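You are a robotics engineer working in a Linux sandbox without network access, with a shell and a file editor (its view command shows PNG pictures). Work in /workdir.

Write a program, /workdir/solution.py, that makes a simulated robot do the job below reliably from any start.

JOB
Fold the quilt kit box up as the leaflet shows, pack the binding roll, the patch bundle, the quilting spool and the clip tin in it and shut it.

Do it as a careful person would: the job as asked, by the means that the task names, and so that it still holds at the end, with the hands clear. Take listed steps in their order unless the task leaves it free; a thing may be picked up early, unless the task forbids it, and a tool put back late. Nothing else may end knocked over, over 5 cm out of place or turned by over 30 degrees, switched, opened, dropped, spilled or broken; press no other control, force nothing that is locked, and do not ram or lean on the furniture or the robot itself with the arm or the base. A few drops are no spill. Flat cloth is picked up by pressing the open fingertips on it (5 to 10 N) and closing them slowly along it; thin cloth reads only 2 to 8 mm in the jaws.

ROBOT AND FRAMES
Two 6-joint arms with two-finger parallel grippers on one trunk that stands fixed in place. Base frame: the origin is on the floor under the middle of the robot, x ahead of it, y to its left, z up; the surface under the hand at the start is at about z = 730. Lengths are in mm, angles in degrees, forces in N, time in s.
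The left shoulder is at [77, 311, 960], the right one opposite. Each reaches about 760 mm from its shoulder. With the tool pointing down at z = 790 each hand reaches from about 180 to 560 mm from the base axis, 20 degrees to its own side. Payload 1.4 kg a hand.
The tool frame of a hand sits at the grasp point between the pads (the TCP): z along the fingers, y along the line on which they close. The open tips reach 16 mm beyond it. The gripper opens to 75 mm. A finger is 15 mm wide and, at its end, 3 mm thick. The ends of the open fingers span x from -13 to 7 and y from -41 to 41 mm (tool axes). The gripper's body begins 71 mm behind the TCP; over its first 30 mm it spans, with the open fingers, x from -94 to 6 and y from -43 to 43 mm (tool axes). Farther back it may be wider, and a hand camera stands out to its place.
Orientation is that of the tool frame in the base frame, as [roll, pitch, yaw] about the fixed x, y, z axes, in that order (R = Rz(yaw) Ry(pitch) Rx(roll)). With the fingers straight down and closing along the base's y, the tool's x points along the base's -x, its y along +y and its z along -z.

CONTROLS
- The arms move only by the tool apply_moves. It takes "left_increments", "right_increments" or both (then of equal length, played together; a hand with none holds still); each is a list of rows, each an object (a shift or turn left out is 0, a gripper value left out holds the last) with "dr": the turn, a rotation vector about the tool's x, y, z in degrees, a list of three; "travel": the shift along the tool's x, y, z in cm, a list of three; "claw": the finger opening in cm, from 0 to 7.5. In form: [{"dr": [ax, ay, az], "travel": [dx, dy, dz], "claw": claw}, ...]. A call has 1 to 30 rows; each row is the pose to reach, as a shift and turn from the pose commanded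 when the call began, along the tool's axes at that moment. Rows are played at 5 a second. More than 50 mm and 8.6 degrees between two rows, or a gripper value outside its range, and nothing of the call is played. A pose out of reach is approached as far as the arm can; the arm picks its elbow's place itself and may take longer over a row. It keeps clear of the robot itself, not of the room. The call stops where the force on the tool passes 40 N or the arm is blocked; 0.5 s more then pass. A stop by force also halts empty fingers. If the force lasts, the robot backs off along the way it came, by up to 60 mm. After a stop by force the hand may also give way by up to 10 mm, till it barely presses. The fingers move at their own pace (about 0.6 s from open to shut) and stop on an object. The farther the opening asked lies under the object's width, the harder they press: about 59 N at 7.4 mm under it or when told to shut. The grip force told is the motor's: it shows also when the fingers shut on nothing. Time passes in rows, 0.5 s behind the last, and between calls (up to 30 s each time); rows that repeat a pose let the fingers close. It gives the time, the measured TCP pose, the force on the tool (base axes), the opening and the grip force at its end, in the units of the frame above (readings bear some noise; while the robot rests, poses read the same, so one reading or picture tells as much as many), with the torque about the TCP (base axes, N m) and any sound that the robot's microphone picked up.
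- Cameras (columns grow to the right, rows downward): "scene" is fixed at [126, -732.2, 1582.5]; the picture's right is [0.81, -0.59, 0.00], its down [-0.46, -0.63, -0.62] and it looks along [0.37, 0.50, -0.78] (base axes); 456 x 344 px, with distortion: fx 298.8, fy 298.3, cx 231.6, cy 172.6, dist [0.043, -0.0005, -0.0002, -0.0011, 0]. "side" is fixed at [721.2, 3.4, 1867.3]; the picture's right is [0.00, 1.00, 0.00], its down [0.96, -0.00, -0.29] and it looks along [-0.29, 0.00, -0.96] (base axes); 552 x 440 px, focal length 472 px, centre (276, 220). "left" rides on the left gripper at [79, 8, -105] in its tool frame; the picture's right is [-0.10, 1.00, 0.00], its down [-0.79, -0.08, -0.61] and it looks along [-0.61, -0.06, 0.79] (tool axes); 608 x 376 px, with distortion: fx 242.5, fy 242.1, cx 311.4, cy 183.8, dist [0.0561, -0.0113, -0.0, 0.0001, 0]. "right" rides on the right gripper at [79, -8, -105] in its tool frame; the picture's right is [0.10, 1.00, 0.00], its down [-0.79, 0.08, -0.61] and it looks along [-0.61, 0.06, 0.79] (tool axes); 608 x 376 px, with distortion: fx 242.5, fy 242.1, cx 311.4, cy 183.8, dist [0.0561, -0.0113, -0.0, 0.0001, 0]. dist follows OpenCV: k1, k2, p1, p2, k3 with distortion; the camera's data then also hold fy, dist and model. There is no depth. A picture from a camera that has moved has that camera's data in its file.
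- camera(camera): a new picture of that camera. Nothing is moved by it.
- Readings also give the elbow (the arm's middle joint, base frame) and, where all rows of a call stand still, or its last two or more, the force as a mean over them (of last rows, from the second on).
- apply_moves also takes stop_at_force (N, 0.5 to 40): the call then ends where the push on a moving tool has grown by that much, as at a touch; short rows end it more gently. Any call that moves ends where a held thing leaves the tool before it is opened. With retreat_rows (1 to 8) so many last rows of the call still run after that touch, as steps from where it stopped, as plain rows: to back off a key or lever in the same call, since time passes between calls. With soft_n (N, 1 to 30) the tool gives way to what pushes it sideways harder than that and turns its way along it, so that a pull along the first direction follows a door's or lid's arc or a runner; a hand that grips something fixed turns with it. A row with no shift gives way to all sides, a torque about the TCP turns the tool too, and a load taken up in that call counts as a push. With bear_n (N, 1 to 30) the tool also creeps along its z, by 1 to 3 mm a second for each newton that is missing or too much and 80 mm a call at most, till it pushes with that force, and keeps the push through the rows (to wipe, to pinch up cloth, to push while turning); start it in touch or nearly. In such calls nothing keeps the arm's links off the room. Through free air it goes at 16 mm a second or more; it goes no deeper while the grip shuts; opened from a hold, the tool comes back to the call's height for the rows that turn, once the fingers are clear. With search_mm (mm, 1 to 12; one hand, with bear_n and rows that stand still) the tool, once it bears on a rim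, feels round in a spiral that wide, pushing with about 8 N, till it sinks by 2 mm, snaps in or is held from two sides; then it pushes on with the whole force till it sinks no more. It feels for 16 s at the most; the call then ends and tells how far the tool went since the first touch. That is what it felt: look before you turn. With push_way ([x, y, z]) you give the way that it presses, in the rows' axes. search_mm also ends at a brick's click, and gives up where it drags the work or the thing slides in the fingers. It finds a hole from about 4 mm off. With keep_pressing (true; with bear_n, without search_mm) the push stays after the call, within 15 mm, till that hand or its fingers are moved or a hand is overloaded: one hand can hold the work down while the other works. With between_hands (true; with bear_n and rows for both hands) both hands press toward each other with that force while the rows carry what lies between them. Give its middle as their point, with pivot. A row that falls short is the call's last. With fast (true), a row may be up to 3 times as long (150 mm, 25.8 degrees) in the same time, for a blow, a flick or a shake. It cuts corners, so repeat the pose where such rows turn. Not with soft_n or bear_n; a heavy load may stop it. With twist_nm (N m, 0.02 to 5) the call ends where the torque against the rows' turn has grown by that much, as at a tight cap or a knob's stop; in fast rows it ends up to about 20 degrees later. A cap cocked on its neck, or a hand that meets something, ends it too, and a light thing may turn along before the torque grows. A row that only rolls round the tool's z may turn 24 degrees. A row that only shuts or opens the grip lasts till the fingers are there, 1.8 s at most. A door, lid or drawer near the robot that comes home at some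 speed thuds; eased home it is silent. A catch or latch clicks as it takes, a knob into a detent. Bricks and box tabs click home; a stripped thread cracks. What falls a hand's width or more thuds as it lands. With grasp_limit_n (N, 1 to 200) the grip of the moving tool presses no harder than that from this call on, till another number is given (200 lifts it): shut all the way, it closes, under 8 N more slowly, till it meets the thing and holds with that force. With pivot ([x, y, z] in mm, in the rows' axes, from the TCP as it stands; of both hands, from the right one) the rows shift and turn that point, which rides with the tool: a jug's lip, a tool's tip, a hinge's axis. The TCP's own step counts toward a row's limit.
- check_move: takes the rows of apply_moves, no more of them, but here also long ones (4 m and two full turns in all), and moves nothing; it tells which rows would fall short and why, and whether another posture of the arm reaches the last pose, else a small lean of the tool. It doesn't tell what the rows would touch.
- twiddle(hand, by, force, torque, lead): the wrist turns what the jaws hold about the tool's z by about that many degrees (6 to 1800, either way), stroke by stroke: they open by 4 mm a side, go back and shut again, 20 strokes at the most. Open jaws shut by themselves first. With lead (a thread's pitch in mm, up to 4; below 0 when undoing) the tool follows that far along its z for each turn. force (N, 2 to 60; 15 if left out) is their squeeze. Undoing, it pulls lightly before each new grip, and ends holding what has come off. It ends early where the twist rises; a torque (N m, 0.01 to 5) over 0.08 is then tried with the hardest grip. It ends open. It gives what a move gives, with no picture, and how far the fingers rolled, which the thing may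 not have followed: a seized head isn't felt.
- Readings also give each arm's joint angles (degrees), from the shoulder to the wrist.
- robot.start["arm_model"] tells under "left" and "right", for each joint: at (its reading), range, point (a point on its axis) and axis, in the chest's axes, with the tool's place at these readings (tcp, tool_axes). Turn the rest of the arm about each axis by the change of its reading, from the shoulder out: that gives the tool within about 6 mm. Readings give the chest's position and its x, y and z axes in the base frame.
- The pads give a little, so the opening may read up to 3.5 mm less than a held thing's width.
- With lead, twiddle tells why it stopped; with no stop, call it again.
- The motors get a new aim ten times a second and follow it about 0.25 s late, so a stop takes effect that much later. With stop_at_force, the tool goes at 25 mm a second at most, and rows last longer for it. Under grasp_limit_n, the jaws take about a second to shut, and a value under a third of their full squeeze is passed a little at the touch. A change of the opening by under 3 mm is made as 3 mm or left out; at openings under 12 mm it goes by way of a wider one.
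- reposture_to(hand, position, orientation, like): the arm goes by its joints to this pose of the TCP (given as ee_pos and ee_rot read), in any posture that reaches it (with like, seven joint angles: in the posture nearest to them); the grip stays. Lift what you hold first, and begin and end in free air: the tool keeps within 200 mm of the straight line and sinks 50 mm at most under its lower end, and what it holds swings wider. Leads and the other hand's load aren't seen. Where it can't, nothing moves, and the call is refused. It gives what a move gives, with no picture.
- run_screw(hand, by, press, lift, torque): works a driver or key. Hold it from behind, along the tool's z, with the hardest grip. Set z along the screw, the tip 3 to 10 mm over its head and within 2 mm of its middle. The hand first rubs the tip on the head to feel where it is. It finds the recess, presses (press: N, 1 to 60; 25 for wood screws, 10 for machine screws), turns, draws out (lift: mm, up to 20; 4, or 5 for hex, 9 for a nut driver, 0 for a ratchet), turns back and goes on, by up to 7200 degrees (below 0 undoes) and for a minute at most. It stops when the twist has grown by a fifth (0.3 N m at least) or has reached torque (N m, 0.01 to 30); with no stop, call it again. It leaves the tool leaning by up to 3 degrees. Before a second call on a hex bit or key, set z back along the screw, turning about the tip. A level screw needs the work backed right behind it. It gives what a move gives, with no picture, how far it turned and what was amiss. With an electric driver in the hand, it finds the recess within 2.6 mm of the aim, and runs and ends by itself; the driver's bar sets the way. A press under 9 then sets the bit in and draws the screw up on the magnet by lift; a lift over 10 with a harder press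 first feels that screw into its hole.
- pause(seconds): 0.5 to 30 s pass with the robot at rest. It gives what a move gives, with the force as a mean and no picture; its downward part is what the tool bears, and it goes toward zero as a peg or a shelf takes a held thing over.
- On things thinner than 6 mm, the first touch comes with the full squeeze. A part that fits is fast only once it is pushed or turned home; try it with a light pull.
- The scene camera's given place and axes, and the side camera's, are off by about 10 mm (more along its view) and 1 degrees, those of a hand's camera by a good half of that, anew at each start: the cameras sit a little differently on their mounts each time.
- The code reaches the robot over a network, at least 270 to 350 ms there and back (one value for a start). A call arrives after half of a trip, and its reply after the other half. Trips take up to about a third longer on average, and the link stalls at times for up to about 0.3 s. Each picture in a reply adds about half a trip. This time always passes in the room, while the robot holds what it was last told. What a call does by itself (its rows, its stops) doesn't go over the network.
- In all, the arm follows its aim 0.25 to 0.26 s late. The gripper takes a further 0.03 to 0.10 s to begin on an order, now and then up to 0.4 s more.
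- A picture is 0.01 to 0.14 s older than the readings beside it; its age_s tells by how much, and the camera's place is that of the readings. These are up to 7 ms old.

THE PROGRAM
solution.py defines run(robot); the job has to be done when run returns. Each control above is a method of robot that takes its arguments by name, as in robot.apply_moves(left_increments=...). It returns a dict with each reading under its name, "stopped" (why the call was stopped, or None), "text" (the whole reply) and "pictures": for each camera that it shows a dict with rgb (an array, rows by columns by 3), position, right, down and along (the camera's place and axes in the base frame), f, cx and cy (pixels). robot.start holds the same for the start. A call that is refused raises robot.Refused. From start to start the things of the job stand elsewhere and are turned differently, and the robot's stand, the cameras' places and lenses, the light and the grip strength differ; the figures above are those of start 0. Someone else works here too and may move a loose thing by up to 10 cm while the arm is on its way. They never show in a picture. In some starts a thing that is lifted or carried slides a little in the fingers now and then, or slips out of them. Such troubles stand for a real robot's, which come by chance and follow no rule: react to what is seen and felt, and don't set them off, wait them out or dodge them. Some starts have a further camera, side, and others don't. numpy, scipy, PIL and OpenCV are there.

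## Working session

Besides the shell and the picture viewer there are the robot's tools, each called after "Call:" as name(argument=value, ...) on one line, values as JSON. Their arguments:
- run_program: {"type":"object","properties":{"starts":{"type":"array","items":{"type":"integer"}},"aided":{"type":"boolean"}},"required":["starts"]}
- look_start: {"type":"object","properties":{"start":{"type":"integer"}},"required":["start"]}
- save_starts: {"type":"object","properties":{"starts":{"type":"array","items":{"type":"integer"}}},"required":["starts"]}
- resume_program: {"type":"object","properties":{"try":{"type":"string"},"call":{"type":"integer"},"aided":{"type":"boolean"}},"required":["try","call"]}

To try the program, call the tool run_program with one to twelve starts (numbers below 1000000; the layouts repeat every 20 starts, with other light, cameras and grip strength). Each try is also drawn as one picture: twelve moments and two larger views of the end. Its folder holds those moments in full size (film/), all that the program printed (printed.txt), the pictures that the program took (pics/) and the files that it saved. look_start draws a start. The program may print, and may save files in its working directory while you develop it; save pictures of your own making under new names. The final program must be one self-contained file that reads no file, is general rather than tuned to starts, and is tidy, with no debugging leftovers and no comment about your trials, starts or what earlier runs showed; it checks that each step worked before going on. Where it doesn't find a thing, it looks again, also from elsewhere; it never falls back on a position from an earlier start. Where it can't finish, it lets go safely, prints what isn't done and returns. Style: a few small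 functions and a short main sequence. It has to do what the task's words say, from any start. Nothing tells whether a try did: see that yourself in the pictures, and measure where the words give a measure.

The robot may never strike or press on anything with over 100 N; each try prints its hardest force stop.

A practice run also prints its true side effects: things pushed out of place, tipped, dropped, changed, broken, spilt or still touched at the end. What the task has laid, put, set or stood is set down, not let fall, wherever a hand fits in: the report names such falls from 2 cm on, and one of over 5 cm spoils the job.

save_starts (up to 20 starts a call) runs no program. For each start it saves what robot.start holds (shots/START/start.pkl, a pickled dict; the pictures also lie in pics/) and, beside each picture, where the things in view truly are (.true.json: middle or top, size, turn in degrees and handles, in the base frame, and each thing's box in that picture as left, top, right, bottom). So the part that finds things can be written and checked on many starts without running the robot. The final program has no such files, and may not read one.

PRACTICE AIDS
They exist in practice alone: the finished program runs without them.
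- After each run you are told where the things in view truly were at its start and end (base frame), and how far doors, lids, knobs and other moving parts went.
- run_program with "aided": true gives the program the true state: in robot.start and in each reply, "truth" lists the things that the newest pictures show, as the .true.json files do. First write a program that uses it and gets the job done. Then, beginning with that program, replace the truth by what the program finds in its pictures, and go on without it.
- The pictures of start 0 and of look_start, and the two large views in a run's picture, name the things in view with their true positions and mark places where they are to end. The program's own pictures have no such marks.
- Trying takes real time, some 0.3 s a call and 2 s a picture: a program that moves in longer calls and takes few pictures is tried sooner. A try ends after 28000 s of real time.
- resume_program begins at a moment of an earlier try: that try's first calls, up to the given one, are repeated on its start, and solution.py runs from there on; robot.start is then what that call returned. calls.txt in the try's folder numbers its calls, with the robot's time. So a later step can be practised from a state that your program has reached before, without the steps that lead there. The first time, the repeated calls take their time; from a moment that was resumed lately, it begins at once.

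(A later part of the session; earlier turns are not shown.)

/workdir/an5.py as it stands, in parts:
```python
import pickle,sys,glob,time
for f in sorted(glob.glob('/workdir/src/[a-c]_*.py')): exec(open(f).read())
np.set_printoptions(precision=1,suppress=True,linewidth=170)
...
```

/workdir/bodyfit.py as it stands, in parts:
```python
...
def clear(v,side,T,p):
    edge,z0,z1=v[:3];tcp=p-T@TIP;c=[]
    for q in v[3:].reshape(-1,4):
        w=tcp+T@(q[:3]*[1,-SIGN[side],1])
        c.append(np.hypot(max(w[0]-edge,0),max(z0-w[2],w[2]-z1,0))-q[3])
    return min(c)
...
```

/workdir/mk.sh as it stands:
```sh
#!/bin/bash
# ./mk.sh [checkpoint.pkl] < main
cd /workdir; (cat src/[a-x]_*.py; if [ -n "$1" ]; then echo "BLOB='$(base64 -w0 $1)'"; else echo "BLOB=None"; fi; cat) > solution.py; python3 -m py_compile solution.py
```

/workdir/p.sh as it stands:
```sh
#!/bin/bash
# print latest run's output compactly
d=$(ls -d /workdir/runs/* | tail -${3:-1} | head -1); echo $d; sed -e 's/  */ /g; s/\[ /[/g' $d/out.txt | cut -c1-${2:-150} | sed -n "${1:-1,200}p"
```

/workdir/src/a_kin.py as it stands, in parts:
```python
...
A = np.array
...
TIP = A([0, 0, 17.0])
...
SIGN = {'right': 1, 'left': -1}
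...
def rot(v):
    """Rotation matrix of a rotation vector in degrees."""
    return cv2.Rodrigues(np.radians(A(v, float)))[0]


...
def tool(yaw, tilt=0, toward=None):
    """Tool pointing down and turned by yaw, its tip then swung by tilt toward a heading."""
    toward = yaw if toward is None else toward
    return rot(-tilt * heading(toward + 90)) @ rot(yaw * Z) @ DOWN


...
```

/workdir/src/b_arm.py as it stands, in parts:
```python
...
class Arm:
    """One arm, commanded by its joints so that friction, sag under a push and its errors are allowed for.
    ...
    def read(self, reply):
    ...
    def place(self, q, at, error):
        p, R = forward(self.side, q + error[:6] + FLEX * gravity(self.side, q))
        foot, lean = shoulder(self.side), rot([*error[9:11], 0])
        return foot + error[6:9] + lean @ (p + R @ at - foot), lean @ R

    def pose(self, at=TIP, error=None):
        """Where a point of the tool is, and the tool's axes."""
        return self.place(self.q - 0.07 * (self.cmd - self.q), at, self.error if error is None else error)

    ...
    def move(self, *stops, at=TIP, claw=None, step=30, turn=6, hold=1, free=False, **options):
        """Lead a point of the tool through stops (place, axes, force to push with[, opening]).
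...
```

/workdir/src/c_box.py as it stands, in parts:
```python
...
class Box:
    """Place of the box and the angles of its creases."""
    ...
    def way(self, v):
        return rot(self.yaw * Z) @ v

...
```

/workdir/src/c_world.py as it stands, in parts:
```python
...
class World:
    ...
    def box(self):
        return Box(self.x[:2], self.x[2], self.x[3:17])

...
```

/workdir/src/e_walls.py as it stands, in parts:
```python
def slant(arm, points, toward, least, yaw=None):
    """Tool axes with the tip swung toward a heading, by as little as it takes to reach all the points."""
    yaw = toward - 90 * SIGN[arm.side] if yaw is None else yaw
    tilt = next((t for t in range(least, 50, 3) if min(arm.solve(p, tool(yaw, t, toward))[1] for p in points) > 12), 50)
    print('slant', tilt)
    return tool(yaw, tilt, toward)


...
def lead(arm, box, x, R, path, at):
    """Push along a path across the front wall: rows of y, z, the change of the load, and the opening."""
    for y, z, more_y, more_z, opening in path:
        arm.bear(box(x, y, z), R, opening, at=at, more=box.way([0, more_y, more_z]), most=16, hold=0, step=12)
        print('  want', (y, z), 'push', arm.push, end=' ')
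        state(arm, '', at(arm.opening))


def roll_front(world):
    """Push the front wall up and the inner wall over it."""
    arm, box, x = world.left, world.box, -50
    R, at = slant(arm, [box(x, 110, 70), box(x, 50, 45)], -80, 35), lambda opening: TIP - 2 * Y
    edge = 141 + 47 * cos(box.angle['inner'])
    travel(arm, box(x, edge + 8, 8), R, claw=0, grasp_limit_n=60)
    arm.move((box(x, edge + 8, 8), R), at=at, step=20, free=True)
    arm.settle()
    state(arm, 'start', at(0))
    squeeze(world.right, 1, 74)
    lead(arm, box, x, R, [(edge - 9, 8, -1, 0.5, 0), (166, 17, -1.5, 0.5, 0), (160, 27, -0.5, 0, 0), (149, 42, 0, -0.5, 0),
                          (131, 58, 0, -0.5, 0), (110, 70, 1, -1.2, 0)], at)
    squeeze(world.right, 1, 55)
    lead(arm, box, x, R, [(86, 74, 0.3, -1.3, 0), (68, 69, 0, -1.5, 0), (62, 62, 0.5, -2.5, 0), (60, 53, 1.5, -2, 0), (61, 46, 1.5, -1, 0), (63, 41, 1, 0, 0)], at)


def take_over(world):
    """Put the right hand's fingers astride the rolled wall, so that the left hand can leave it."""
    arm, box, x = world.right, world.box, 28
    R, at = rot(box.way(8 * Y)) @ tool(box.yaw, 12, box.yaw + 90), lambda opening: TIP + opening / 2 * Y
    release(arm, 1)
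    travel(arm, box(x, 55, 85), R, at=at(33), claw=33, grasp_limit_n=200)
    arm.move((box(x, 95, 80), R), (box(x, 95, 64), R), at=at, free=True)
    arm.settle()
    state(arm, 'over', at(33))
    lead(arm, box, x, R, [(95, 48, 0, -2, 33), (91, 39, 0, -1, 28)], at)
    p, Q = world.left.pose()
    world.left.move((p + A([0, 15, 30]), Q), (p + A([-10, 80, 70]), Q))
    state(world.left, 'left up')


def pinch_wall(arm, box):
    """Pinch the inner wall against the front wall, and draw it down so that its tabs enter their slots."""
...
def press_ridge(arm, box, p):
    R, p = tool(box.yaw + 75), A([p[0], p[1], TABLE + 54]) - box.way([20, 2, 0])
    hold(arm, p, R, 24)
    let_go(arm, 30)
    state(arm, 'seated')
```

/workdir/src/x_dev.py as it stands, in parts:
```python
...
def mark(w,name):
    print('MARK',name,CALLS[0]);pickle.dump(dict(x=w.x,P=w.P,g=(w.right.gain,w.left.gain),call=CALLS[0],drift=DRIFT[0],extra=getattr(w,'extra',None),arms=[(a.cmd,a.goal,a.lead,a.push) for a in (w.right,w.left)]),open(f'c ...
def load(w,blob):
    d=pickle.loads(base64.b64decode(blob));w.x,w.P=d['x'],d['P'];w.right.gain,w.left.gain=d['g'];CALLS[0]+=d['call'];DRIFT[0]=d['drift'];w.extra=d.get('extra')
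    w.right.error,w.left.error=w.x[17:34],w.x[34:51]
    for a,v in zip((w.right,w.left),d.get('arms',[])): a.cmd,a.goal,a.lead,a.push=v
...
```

Call:
resume_program(try="055_start16", call=263, aided=true)

```text
start 16: the program ran to its end; ended at 526 s after 19 calls; force stops 1, the hardest at 44 N; side effects: none; picture: runs/063_start16/film.png
truly, at the start (base frame, mm): quilt kit box middle [431.0, -170.0, 731.0], turned 176.0 degrees; binding roll middle [299.0, 189.0, 753.0], turned -90.0 degrees; quilt kit box inside top [431.0, -172.0, 733.0], turned 176.0 degrees; patch bundle middle [423.0, 125.0, 749.0], turned -86.0 degrees; quilting spool middle [326.0, 117.0, 755.0], turned -90.0 degrees; clip tin middle [401.0, 195.0, 747.0], turned -93.0 degrees; quilt kit box right front ear middle [321.0, -52.0, 731.0], turned to -0.0 degrees (shut 90.0, open 0.0); quilt kit box right side middle [313.0, -161.0, 731.0], turned to 0.0 degrees (shut 90.0, open 0.0); parts board middle [361.0, 157.0, 734.0], turned -90.0 degrees; quilt kit box front wall middle [439.0, -61.0, 731.0], turned to -0.0 degrees (shut 90.0, open 0.0); quilt kit box right back ear middle [305.0, -270.0, 731.0], turned to 0.0 degrees (shut 90.0, open 0.0); quilt kit box wall top middle [441.0, -33.0, 731.0], turned to -0.0 degrees (shut 90.0, open 0.0); quilt kit box inner wall middle [444.0, -5.0, 731.0], turned to -0.0 degrees (shut 90.0, open 0.0); quilt kit box back wall middle [423.0, -279.0, 731.0], turned to -0.0 degrees (shut 90.0, open 0.0); quilt kit box right lid wing middle [307.0, -378.0, 731.0], turned to 0.0 degrees (shut 90.0, open 0.0); quilt kit box left front ear middle [558.0, -69.0, 731.0], turned to -0.0 degrees (shut 90.0, open 0.0)
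truly, at the end (base frame, mm): quilt kit box middle [380.0, -206.0, 731.0], turned 175.0 degrees; binding roll middle [299.0, 189.0, 753.0], turned -90.0 degrees; quilt kit box inside top [379.0, -208.0, 733.0], turned 175.0 degrees; patch bundle middle [423.0, 125.0, 749.0], turned -86.0 degrees; quilting spool middle [326.0, 117.0, 755.0], turned -90.0 degrees; clip tin middle [401.0, 195.0, 747.0], turned -93.0 degrees; quilt kit box wall top middle [387.0, -126.0, 782.0], turned to 80.4 degrees (shut 90.0, open 0.0); quilt kit box front wall middle [387.0, -123.0, 757.0], turned to 89.5 degrees (shut 90.0, open 0.0); quilt kit box inner wall middle [387.0, -130.0, 758.0], turned to 98.7 degrees (shut 90.0, open 0.0); quilt kit box right front ear middle [322.0, -120.0, 757.0], turned to 89.6 degrees (shut 90.0, open 0.0); quilt kit box left side middle [473.0, -215.0, 757.0], turned to 88.7 degrees (shut 90.0, open 0.0); quilt kit box right side middle [286.0, -198.0, 757.0], turned to 88.8 degrees (shut 90.0, open 0.0); quilt kit box left back ear middle [439.0, -304.0, 757.0], turned to 66.2 degrees (shut 90.0, open 0.0); quilt kit box right back ear middle [304.0, -290.0, 757.0], turned to 70.7 degrees (shut 90.0, open 0.0); quilt kit box back wall middle [370.0, -315.0, 732.0], turned to 0.3 degrees (shut 90.0, open 0.0); parts board middle [361.0, 157.0, 734.0], turned -90.0 degrees
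truly, parts that move: quilt kit box right front ear turns from 90 (shut) to 0 (open) degrees: -0 at the start, -0 to 98.9 on the way, 89.6 at the end; quilt kit box right side turns from 90 (shut) to 0 (open) degrees: 0 at the start, 0 to 89.6 on the way, 88.8 at the end; quilt kit box front wall turns from 90 (shut) to 0 (open) degrees: -0 at the start, -0 to 91.1 on the way, 89.5 at the end; quilt kit box right back ear turns from 90 (shut) to 0 (open) degrees: 0 at the start, 0 to 71.1 on the way, 70.7 at the end; quilt kit box wall top turns from 90 (shut) to 0 (open) degrees: -0 at the start, -0 to 93.3 on the way, 80.4 at the end; quilt kit box inner wall turns from 90 (shut) to 0 (open) degrees: -0 at the start, -0 to 111.2 on the way, 98.7 at the end; quilt kit box back wall turns from 90 (shut) to 0 (open) degrees: -0 at the start, -2.9 to 0.3 on the way, 0.3 at the end; quilt kit box right lid wing turns from 90 (shut) to 0 (open) degrees: 0 at the start, 0 to 0 on the way, 0 at the end
```

```bash
cd /workdir && ./p.sh 1,60 200
```

```text
/workdir/runs/063_start16
269 over r [27. 82.6 66.5] F [2. -5. 8.] w 32.4 g 0 front=87 top=90 inner=42 side-=90 front ear-=89 back ear-=71 side+=90 front ear+=89 back ear+=66 d [-5.9 -1.5 0.5] 1
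 want (95, 48) push [-0.1 1.7 -3.9] 270 r [28.6 86.1 53.1] F [2. -4. 10.] w 32.4 g 0 inner=45 back=-2 d [-5.9 -1.5 0.5] 3
 want (91, 39) push [-0.1 2.8 -8.4] 271 r [28.5 89.7 52.3] F [3. -5. 14.] w 27.3 g 0 inner=50 d [-5.9 -0.5 0.5] 8
272 left up l [-52.3 131.1 125.3] F [5. -5. -1.] w 0.0 g 33 top=93 inner=55 d [-7.9 11.5 -0.6] 28
MARK taken 272
273 low r [29.2 106.4 43.7] F [-1. 1. 16.] w 27.7 g 0 top=85 d [-7.9 9.5 -0.6] 27
274 close r [29.4 109.3 40.4] F [-5. -1. 12.] w 20.7 g 10 top=87 inner=68 d [-7.9 13.5 -0.6] 34
275 close r [29.8 108.6 39.6] F [-4. -0. 11.] w 15.6 g 18 inner=76 d [-6.9 14.5 -0.5] 36
276 close r [29.5 106.3 41.9] F [-5. -1. 13.] w 9.8 g 23 front=90 top=69 inner=111 d [-6.9 11.5 -0.7] 33
! 277 right ['heard: click, click', 'stopped in row 6 (right hand): the force on the tool passed its limit at 44 N (the readings are from after the stop); the commanded pose is now the me']
277 drawn r [31.9 113.3 26.3] F [-0. -0. 3.] w 7.0 g 7 top=80 inner=99 d [-7.9 38.5 -3.6] 65
278 open r [31. 123.7 95.8] F [-2. 0. -3.] w 26.5 g 0 back=0 d [-10.9 11.5 -6.3] 
! 279 right ['right hand out of reach, approached as far as the arm can: row 9 (row 9: the arm would meet the other arm; short by 2.0 mm and 10.0 degrees)']
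! 280 right ['right hand out of reach, approached as far as the arm can: row 1 (row 1: the arm would meet the other arm; short by 12.0 mm and 3.0 degrees)']
! 281 right ['right hand out of reach, approached as far as the arm can: row 1 (row 1: the arm would meet the other arm; short by 17.0 mm and 2.0 degrees)']
281 hold r [18. 105.1 85.3] F [7. 4. -1.] w 0.0 g 0 d [-10.9 11.5 -6.3] 
! 282 right ['right hand out of reach, approached as far as the arm can: row 1 (row 1: the arm would meet the other arm; short by 13.0 mm and 4.0 degrees)']
282 seated r [18. 105.1 85.4] F [8. 4. -0.] w 0.0 g 0 d [-10.9 11.5 -6.3] 
2
MARK seated 282
```

```bash
cd /workdir
cat > clear.py <<'E'
import glob
exec(''.join(open(f).read() for f in sorted(glob.glob('/workdir/src/[a-c]_*.py'))))
from scipy.spatial import cKDTree
def cub(x0,x1,y0,y1,z0,z1,s=5):
    g=np.stack(np.meshgrid(*[np.linspace(a,b,max(2,int((b-a)/s)+2)) for a,b in((x0,x1),(y0,y1),(z0,z1))],indexing='ij'),-1)
    m=np.ones(g.shape[:3],bool);m[1:-1,1:-1,1:-1]=False
    return g[m]
def hand(side,w):
    P=[cub(-94,6,-43,43,-101,-71),cub(-85,-3,-45,45,-170,-101),cub(58,102,-22-8*SIGN[side],22-8*SIGN[side],-132,-100),cub(0,70,-15,15,-140,-115)]
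    for z in np.arange(16,-70,-4.):
        xb=np.interp(-z,[-16,0,21,36,50],[-5,-18,-40,-60,-92]);t=np.interp(-z,[-16,0,20,50,62],[2,6,12,22,22])
        for s in(1,-1): P.append(cub(xb,6,*sorted((s*w/2,s*(w/2+t))),z,z+.1))
    return np.vstack(P)
def put(side,w,p,R,at=TIP): return p+(hand(side,w)-at)@R.T
def gap(a,b):
    d,i=cKDTree(a).query(b);j=d.argmin();return round(d[j]),b[j].round().astype(int).tolist()
E
python3 - <<'E'
from clear import *
b=Box((0,0),0);o=A([0,0,730.])
print('063',gap(put('left',0,A([-47,52,54.]),tool(10,35,-80)),put('right',33,A([27,82.6,66.5]),rot(8*Y)@tool(0,12,90),TIP+16.5*Y)))
print('057',gap(put('left',0,A([-47,52,54.]),tool(10,35,-80)),put('right',30,A([31.7,79.9,62.7]),tool(0,12,90),TIP+15*Y)))
print('055',gap(put('left',0,A([-47,52,54.]),tool(10,35,-80)),put('right',27,A([54.6,61.5,55.6]),tool(0,15,180),TIP-13.5*Y)))
for lx,ly,lt,lw in ((-55,20,35,-65),(-55,35,35,-65),(-62,35,35,-65),(-62,45,35,-65),(-62,35,35,-80),(-62,50,35,-80),(-62,60,35,-80)):
  Lp=put('left',0,A([lx,54,50.]),tool(ly,lt,lw))
  print((lx,ly,lt,lw),'low',Lp[Lp[:,1]>110][:,2].min().round(),'minx',Lp[:,0].min().round(),[(ry,rx,min(gap(Lp,put('right',33,A([28,95,z]),rot(rx*Y)@tool(0,ry,90),TIP+16.5*Y))[0] for z in (40,55,70))) for ry,rx in((0,0),(0,10),(12,0),(12,8),(20,8),(12,15))])
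E
```

```text
063 (1, [29, 89, 126])
057 (1, [26, 86, 122])
055 (10, [29, 89, 184])
(-55, 20, 35, -65) low 84.0 minx -194.0 [(0, 0, 0), (0, 10, 1), (12, 0, 1), (12, 8, 10), (20, 8, 14), (12, 15, 16)]
(-55, 35, 35, -65) low 74.0 minx -191.0 [(0, 0, 0), (0, 10, 3), (12, 0, 4), (12, 8, 13), (20, 8, 22), (12, 15, 26)]
(-62, 35, 35, -65) low 74.0 minx -198.0 [(0, 0, 1), (0, 10, 4), (12, 0, 4), (12, 8, 16), (20, 8, 24), (12, 15, 30)]
(-62, 45, 35, -65) low 68.0 minx -192.0 [(0, 0, 1), (0, 10, 6), (12, 0, 8), (12, 8, 16), (20, 8, 25), (12, 15, 31)]
(-62, 35, 35, -80) low 67.0 minx -178.0 [(0, 0, 1), (0, 10, 3), (12, 0, 8), (12, 8, 15), (20, 8, 24), (12, 15, 21)]
(-62, 50, 35, -80) low 61.0 minx -167.0 [(0, 0, 0), (0, 10, 5), (12, 0, 14), (12, 8, 20), (20, 8, 30), (12, 15, 27)]
(-62, 60, 35, -80) low 57.0 minx -156.0 [(0, 0, 2), (0, 10, 9), (12, 0, 19), (12, 8, 25), (20, 8, 35), (12, 15, 32)]
```

```bash
cd /workdir && python3 - <<'E'
s=open('src/e_walls.py').read()
s=s.replace("""    arm, box, x = world.left, world.box, -50
    R, at = slant(arm, [box(x, 110, 70), box(x, 50, 45)], -80, 35), lambda opening: TIP - 2 * Y""","""    arm, box, x = world.left, world.box, -60
    R, at = tool(10, 35, -75), lambda opening: TIP - 2 * Y""")
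s=s.replace("lead(arm, box, x, R, [(86, 74, 0.3","lead(arm, box, x, tool(45, 35, -75), [(86, 74, 0.3")
s=s.replace("rot(box.way(8 * Y)) @ tool(box.yaw, 12, box.yaw + 90)","rot(box.way(12 * Y)) @ tool(box.yaw, 16, box.yaw + 90)")
s=s.replace("world.left.move((p + A([0, 15, 30]), Q), (p + A([-10, 80, 70]), Q))","world.left.move((p + A([-5, 15, 30]), Q), (p + A([0, 60, 60]), Q), (p + A([20, 170, 100]), Q))")
open('src/e_walls.py','w').write(s)
E
./mk.sh runs/051_start16/ck_ears.pkl <<'EOF'
def main(w):
    R,L=w.right,w.left
    roll_front(w);mark(w,'rolled')
    take_over(w);mark(w,'taken')
    p=pinch_wall(R,w.box)
    press_ridge(R,w.box,p);print(R.clicks);mark(w,'seated')
EOF
```

```text
(no output)
```

Call:
resume_program(try="051_start16", call=246, aided=true)

```text
start 16: the program ran to its end; ended at 534 s after 38 calls; force stops 0; side effects: kit box front is still touched; kit box inner is still touched; picture: runs/064_start16/film.png
truly, at the start (base frame, mm): quilt kit box middle [431.0, -170.0, 731.0], turned 176.0 degrees; binding roll middle [299.0, 189.0, 753.0], turned -90.0 degrees; quilt kit box inside top [431.0, -172.0, 733.0], turned 176.0 degrees; patch bundle middle [423.0, 125.0, 749.0], turned -86.0 degrees; quilting spool middle [326.0, 117.0, 755.0], turned -90.0 degrees; clip tin middle [401.0, 195.0, 747.0], turned -93.0 degrees; quilt kit box right front ear middle [321.0, -52.0, 731.0], turned to -0.0 degrees (shut 90.0, open 0.0); quilt kit box right side middle [313.0, -161.0, 731.0], turned to 0.0 degrees (shut 90.0, open 0.0); parts board middle [361.0, 157.0, 734.0], turned -90.0 degrees; quilt kit box front wall middle [439.0, -61.0, 731.0], turned to -0.0 degrees (shut 90.0, open 0.0); quilt kit box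 right back ear middle [305.0, -270.0, 731.0], turned to 0.0 degrees (shut 90.0, open 0.0); quilt kit box wall top middle [441.0, -33.0, 731.0], turned to -0.0 degrees (shut 90.0, open 0.0); quilt kit box inner wall middle [444.0, -5.0, 731.0], turned to -0.0 degrees (shut 90.0, open 0.0); quilt kit box back wall middle [423.0, -279.0, 731.0], turned to -0.0 degrees (shut 90.0, open 0.0); quilt kit box right lid wing middle [307.0, -378.0, 731.0], turned to 0.0 degrees (shut 90.0, open 0.0); quilt kit box left front ear middle [558.0, -69.0, 731.0], turned to -0.0 degrees (shut 90.0, open 0.0)
truly, at the end (base frame, mm): quilt kit box middle [453.0, -187.0, 784.0], turned -106.0 degrees; binding roll middle [299.0, 189.0, 753.0], turned -90.0 degrees; quilt kit box inside top [455.0, -187.0, 785.0], turned -106.0 degrees; patch bundle middle [423.0, 125.0, 749.0], turned -86.0 degrees; quilting spool middle [326.0, 117.0, 755.0], turned -90.0 degrees; clip tin middle [401.0, 195.0, 747.0], turned -93.0 degrees; quilt kit box inner wall middle [381.0, -167.0, 816.0], turned to 107.2 degrees (shut 90.0, open 0.0); quilt kit box wall top middle [378.0, -166.0, 839.0], turned to 69.8 degrees (shut 90.0, open 0.0); quilt kit box front wall middle [374.0, -164.0, 813.0], turned to 89.7 degrees (shut 90.0, open 0.0); quilt kit box left front ear middle [395.0, -103.0, 815.0], turned to 89.7 degrees (shut 90.0, open 0.0); quilt kit box right front ear middle [359.0, -227.0, 812.0], turned to 89.6 degrees (shut 90.0, open 0.0); quilt kit box left side middle [480.0, -97.0, 811.0], turned to 88.3 degrees (shut 90.0, open 0.0); quilt kit box right side middle [429.0, -277.0, 807.0], turned to 90.0 degrees (shut 90.0, open 0.0); quilt kit box left back ear middle [562.0, -147.0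, 806.0], turned to 66.3 degrees (shut 90.0, open 0.0); quilt kit box right back ear middle [523.0, -276.0, 802.0], turned to 70.8 degrees (shut 90.0, open 0.0); quilt kit box back wall middle [558.0, -216.0, 776.0], turned to -3.6 degrees (shut 90.0, open 0.0)
truly, parts that move: quilt kit box right front ear turns from 90 (shut) to 0 (open) degrees: -0 at the start, -0 to 104.3 on the way, 89.6 at the end; quilt kit box right side turns from 90 (shut) to 0 (open) degrees: 0 at the start, 0 to 90 on the way, 90 at the end; quilt kit box front wall turns from 90 (shut) to 0 (open) degrees: -0 at the start, -0 to 91.5 on the way, 89.7 at the end; quilt kit box right back ear turns from 90 (shut) to 0 (open) degrees: 0 at the start, 0 to 71.1 on the way, 70.8 at the end; quilt kit box wall top turns from 90 (shut) to 0 (open) degrees: -0 at the start, -0.2 to 96.6 on the way, 69.8 at the end; quilt kit box inner wall turns from 90 (shut) to 0 (open) degrees: -0 at the start, -0 to 107.2 on the way, 107.2 at the end; quilt kit box back wall turns from 90 (shut) to 0 (open) degrees: -0 at the start, -3.6 to 6.8 on the way, -3.6 at the end; quilt kit box right lid wing turns from 90 (shut) to 0 (open) degrees: 0 at the start, 0 to 0 on the way, 0 at the end
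```

```bash
cd /workdir && ./p.sh 1,60 200
```

```text
/workdir/runs/064_start16
248 start l [-60.3 190.7 7.8] F [1. -2. 4.] w 0.0 g 33 inner=24 side-=85 front ear-=83 back ear-=71 side+=84 front ear+=88 back ear+=67 d [-5.9 0.5 -0.6] 
 want (np.float64(174.52516253524405), 8) push [0.1 -3.2 -1.4] 250 l [-58.5 180.3 9.4] F [-4. 8. 4.] w 0.0 g 34 d [-5.9 0.5 -0.1] 
 want (166, 17) push [0.2 -5.7 -0.5] 251 l [-64.1 175.1 9.5] F [-1. 8. -4.] w 0.0 g 33 inner=28 d [-7.9 -2.5 1. ] 
 want (160, 27) push [0.5 -5.8 -0.5] 252 l [-61.5 157.7 28.4] F [0. 3. -2.] w 0.0 g 33 front=2 top=8 inner=46 d [-7.9 -2.5 1. ] 
 want (149, 42) push [0.2 -4.5 0.3] 253 l [-59.4 146.1 40.2] F [-1. 5. -5.] w 0.0 g 33 front=11 inner=48 d [-7.9 -2.5 1. ] 
 want (131, 58) push [-0. -4.3 0.4] 254 l [-59.2 132.3 55.1] F [-1. 5. -5.] w 0.0 g 33 front=24 top=12 inner=51 d [-7.9 -2.5 1. ] 
 want (110, 70) push [-0.1 -3.6 -1.3] 255 l [-58.7 109.5 72.6] F [-4. 8. 2.] w 0.0 g 33 front=46 inner=48 d [-7.9 -2.5 1. ] 
 want (86, 74) push [0.3 -3.7 -2.7] 257 l [-63.1 88.1 71.9] F [1. 2. 4.] w 0.0 g 33 front=72 top=8 inner=39 front ear-=87 d [-6.9 -3.5 1.2] 
 want (68, 69) push [0.5 -3.5 -4.5] 258 l [-62.2 65.5 71.5] F [-4. 7. 5.] w 0.0 g 33 front=89 front ear-=90 d [-6.9 -3.5 1.2] 
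 want (62, 62) push [1. -3.6 -8.1] 259 l [-62. 59.8 67.8] F [-5. 9. 9.] w 0.0 g 33 top=13 inner=49 front ear-=93 front ear+=93 d [-6.9 -3.5 1.2] 
 want (60, 53) push [1.7 -3. -12. ] 260 l [-62.2 55. 64.4] F [-6. 8. 14.] w 0.0 g 33 front=92 top=31 inner=51 front ear-=104 front ear+=105 d [-6.9 -3.5 1.2] 
 want (61, 46) push [1.3 0.2 -13.3] 261 l [-55.8 48.5 59.9] F [-2. 0. 14.] w 0.0 g 34 top=48 d [-6.9 -3.5 1.2] 
 want (63, 41) push [1.1 2.6 -14.3] 262 l [-55.3 48.6 60. ] F [-3. -0. 17.] w 0.0 g 34 d [-6.9 -3.5 1.2] 
MARK rolled 262
267 over r [27.7 95.7 64.8] F [-9. -1. 1.] w 32.8 g 0 top=55 side-=87 side+=87 d [-6.9 -3.5 1.2] 
 want (95, 48) push [-0.1 0.3 -4.6] 268 r [29.1 97.9 59.5] F [1. 1. 8.] w 32.8 g 0 front=88 top=87 inner=36 side-=89 front ear-=91 side+=89 front ear+=91 d [-6.9 -3.5 1.2] 
 want (91, 39) push [-0.2 1. -9.2] 269 r [28.9 92.8 54.5] F [1. -1. 12.] w 27.7 g 0 top=94 inner=41 d [-6.9 -2.5 1.7] 
270 left up l [-30.1 219.8 159.1] F [4. -4. -2.] w 0.0 g 33 top=96 inner=48 d [-15.9 5.5 -4.1] 
MARK taken 270
271 low r [23.9 89.1 30.6] F [-0. 0. 9.] w 27.3 g 1 inner=46 d [-15.9 5.5 -4.1] 
! 272 right ['stopped in row 3 (right hand): the held thing left the tool; the commanded pose is now the measured one']
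273 close r [24.5 84.7 29.4] F [-8. -3. 8.] w 17.6 g 7 inner=64 d [-13.9 1.5 -3. ] 
274 close r [24.6 84.1 29.4] F [-7. -4. 8.] w 16.4 g 28 top=90 inner=72 d [-13.9 1.5 -3. ] 
275 close r [24.7 84. 29.6] F [-8. -2. 7.] w 14.4 g 59 top=84 inner=82 d [-13.9 1.5 -3. ] 
276 drawn r [24.7 83.9 29.2] F [-3. -0. 30.] w 13.7 g 60 top=81 inner=86 d [-13.9 1.5 -3. ] 
277 open r [26.2 86.3 98.1] F [-0. 0. -3.] w 26.1 g 2 inner=69 d [-3.9 9.5 0.1] 12
283 hold r [1.2 70.2 24. ] F [-1. -2. 10.] w 15.2 g 27 front=90 top=76 inner=91 d [60.1 25.5 71.9] 
284 seated r [1.8 73.4 80.1] F [1. -2. -3.] w 10.1 g 26 top=70 inner=107 back=-4 d [63.1 30.5 72.7] 3
0
MARK seated 284
```

```bash
cd /workdir && ls runs/062_start16/film runs/064_start16/film | tr '\n' ' '; python3 - <<'E'
import glob,cv2
for f in sorted(glob.glob('runs/062_start16/film/*'))[-3:]: print(f,cv2.imread(f).shape)
E
```

```text
runs/062_start16/film: 00_490s.png 01_490s.png 02_490s.png 03_490s.png 04_490s.png 05_490s.png 06_507s.png 07_507s.png 08_507s.png 09_507s.png 10_507s.png 11_507s.png  runs/064_start16/film: 00_465s.png 01_465s.png 02_490s.png 03_490s.png 04_490s.png 05_490s.png 06_517s.png 07_517s.png 08_517s.png 09_517s.png 10_534s.png 11_534s.png runs/062_start16/film/09_507s.png (400, 640, 3)
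runs/062_start16/film/10_507s.png (400, 640, 3)
runs/062_start16/film/11_507s.png (400, 640, 3)
```

View /workdir/runs/062_start16/film.png

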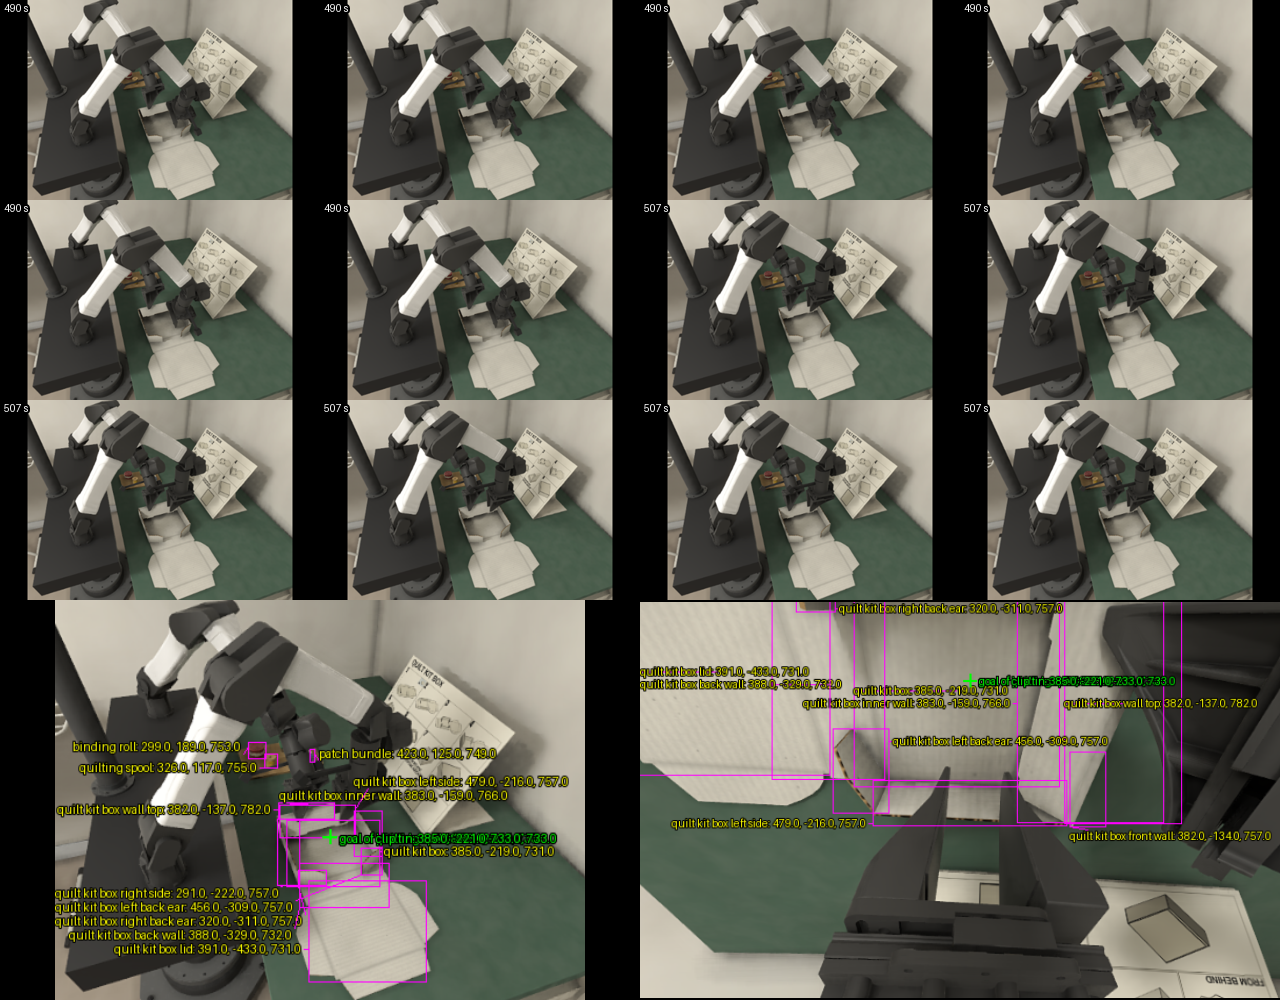

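```bash
cd /workdir && python3 - <<'E'
from clear import *
import pickle
np.set_printoptions(precision=1,suppress=True,linewidth=200)
L=pickle.load(open('runs/064_start16/log.pkl','rb'));ck=pickle.load(open('runs/064_start16/ck_rolled.pkl','rb'))
x=ck['x'];b=Box(x[:2],x[2]);print(x[:3],x[34:51],ck['drift'])
a=Arm.__new__(Arm);a.side='left';a.error=x[34:51];a.clicks=0
for e in L[2:22]:
    o=e['o'];a.read(o)
    if e['side']=='left': a.cmd=e['cmd']
    t={k['name'][14:]:k for k in o['truth']}
    f=lambda p:rot(-b.yaw*Z)@(p-b.centre)
    print(e['side'][0],round(o['clock'],1),'est',f(a.pose()[0]),'noflex',f(a.place(a.q,TIP,a.error)[0]),'cmd-q',a.cmd-a.q,'T',A(o['left_torque']),[t[k]['now'] if k in t else None for k in('front wall','wall top','inner wall')],t['']['centre'])
E
```

```text
[ 383.3 -214.1    0.9] [ 0.2 -0.1  0.9 -2.8  1.3  0.3 -5.1  1.5  2.8  0.   0.1 -0.  -7.   5.  -0.5 -0.2 -0. ] [ 7.7 -3.4  0.3]Traceback (most recent call last):
  File "<stdin>", line 12, in <module>
  File "<string>", line 166, in pose
AttributeError: 'Arm' object has no attribute 'cmd'
```

```bash
cd /workdir && cat > lg2.py <<'E'
from clear import *
import pickle,sys
np.set_printoptions(precision=1,suppress=True,linewidth=200)
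L=pickle.load(open('runs/064_start16/log.pkl','rb'));ck=pickle.load(open('runs/064_start16/ck_rolled.pkl','rb'))
x=ck['x'];b=Box(x[:2],x[2])
a=Arm.__new__(Arm);a.side='left';a.error=x[34:51];a.clicks=0
for e in L[:23]:
    o=e['o'];a.read(o)
    if e['side']=='left': a.cmd=e['cmd']
    t={k['name'][14:]:k for k in o['truth']}
    f=lambda p:rot(-b.yaw*Z)@(p-b.centre)
    print(e['side'][0],round(o['clock'],1),'est',f(a.pose()[0]),'noflex',f(a.place(a.q,TIP,a.error)[0]),'cmd-q',a.cmd-a.q,'T',A(o['left_torque']),[t[k]['now'] if k in t else None for k in('front wall','wall top','inner wall')],t['']['centre'])
E
python3 lg2.py
```

```text
l 469.7 est [-70.7 198.6  84.2] noflex [-61.2 192.2  85.3] cmd-q [  1.8  21.3 -42.4  22.5  12.7  22.3] T [0.1 0.1 0.1] [0.0, -0.2, 24.4] [401.0, 195.0, 747.0]
l 471.8 est [-61.6 193.3   0.1] noflex [-60.7 192.6   6.2] cmd-q [ -0.3 -15.4  -2.4  16.6  -1.   -0.7] T [0.2 0.1 0.1] [0.0, -0.2, 24.4] [401.0, 195.0, 747.0]
r 473.4 est [-60.8 193.2   0.5] noflex [-60.  192.5   6.6] cmd-q [ -0.3 -15.4  -2.4  16.7  -1.   -0.6] T [0.1 0.1 0.1] [0.0, -0.2, 24.4] [401.0, 195.0, 747.0]
l 474.6 est [-58.5 180.1   8.7] noflex [-58.8 181.2   8.1] cmd-q [-1.8  0.2  3.1 -2.5 -1.7 -2.5] T [-0.1 -0.1 -0.1] [-0.0, 0.1, 24.9] [401.0, 195.0, 747.0]
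l 475.8 est [-63.7 174.9  10.7] noflex [-63.4 174.6  10.4] cmd-q [-0.2  1.6 -0.2 -2.7 -0.7  0.6] T [-0.  -0.1 -0.1] [-0.0, 0.9, 27.7] [401.0, 195.0, 747.0]
l 476.9 est [-61.5 158.3  28.5] noflex [-60.9 157.4  29.1] cmd-q [ 0.  -0.  -0.3 -3.6 -1.2  0.7] T [ 0.1 -0.1 -0. ] [2.1, 8.2, 45.8] [401.0, 195.0, 747.0]
l 478.1 est [-59.6 147.2  39.9] noflex [-59.  146.1  41. ] cmd-q [ 0.  -0.8  0.3 -4.8 -1.7  0.6] T [-0.1 -0.1 -0.1] [11.3, 9.3, 48.1] [401.0, 195.0, 747.0]
l 479.5 est [-59.5 132.9  55.1] noflex [-58.9 132.2  56. ] cmd-q [-0.5 -1.3  2.  -6.2 -1.7  0.4] T [-0.1 -0.  -0.1] [24.3, 11.5, 51.4] [401.0, 195.0, 747.0]
l 480.9 est [-59.5 110.5  70.4] noflex [-59.  110.3  71.4] cmd-q [-0.9 -2.1  2.9 -5.3 -1.8 -0.2] T [-0.1 -0.1 -0.1] [46.3, 10.5, 48.0] [401.0, 195.0, 747.0]
r 482.6 est [-59.7 110.7  70.2] noflex [-59.2 110.5  71.2] cmd-q [-0.9 -2.2  2.9 -5.4 -1.8 -0.5] T [-0.1 -0.1 -0.1] [46.5, 9.9, 46.8] [401.0, 195.0, 747.0]
l 484.6 est [-64.4  88.6  70. ] noflex [-64.6  89.   70.2] cmd-q [ -1.    0.1  -2.9   0.9  -1.2 -33.6] T [ 0.1  0.1 -0.1] [71.5, 7.5, 39.3] [401.0, 195.0, 747.0]
l 485.8 est [-63.4  65.5  69.9] noflex [-63.7  66.8  69.1] cmd-q [-0.9 -1.3  4.7 -2.2  0.1 -0.4] T [-0.   0.1 -0.1] [89.4, 7.4, 39.1] [401.0, 195.0, 747.0]
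l 486.8 est [-63.3  61.2  65.2] noflex [-63.5  61.7  64.2] cmd-q [0.3 0.8 0.5 1.  1.5 0.3] T [ 0.1 -0.1 -0. ] [90.7, 13.1, 49.0] [401.0, 195.0, 747.0]
l 487.9 est [-63.6  57.1  61.2] noflex [-63.9  58.1  59. ] cmd-q [0.4 2.4 0.3 2.2 3.5 0.4] T [ 0.1 -0.2  0.1] [91.5, 30.8, 51.4] [401.0, 195.0, 747.0]
l 488.9 est [-57.4  51.1  56.4] noflex [-58.2  53.5  52.4] cmd-q [0.3 3.4 0.6 7.1 5.2 0.2] T [ 0.  -0.1  0. ] [91.5, 47.6, 50.6] [401.0, 195.0, 747.0]
l 490.1 est [-56.7  50.8  57.5] noflex [-57.9  54.6  51.1] cmd-q [-0.1  5.4  2.1  9.2  7.  -0.6] T [ 0.  -0.1  0.1] [91.5, 48.2, 50.6] [401.0, 195.0, 747.0]
r 493.1 est [-56.9  50.9  57.2] noflex [-58.1  54.7  50.8] cmd-q [-0.1  5.3  2.1  9.3  7.1 -0.5] T [-0.1 -0.1  0.1] [91.3, 49.7, 50.6] [401.0, 195.0, 747.0]
r 497.1 est [-56.9  50.7  56.3] noflex [-58.1  54.5  50. ] cmd-q [-0.1  5.2  2.1  9.3  7.  -0.5] T [-0.  -0.   0.1] [91.1, 51.8, 50.6] [401.0, 195.0, 747.0]
r 498.7 est [-56.9  50.8  56. ] noflex [-58.1  54.6  49.7] cmd-q [-0.1  5.1  2.1  9.4  7.  -0.5] T [-0.  -0.   0.1] [91.0, 52.7, 50.6] [401.0, 195.0, 747.0]
r 500.2 est [-56.8  51.2  55.9] noflex [-58.   55.   49.6] cmd-q [-0.   5.1  2.1  9.3  7.1 -0.4] T [ 0.  -0.1  0.1] [91.0, 53.6, 50.6] [401.0, 195.0, 747.0]
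r 501.6 est [-56.8  51.2  55.6] noflex [-58.   55.   49.3] cmd-q [-0.   5.1  2.1  9.4  7.1 -0.4] T [-0.  -0.1  0.1] [91.0, 54.6, 50.6] [401.0, 195.0, 747.0]
r 502.8 est [-56.9  52.6  50.5] noflex [-58.2  56.3  44.6] cmd-q [-0.   4.6  2.   9.6  6.8 -0.3] T [-0.1 -0.1 -0.1] [88.1, 87.3, 36.3] [401.0, 195.0, 747.0]
r 503.8 est [-56.7  53.3  49.5] noflex [-57.9  57.1  43.7] cmd-q [-0.   4.5  2.   9.4  6.7 -0.2] T [ 0.1 -0.1  0. ] [87.8, 93.5, 40.9] [401.0, 195.0, 747.0]
```

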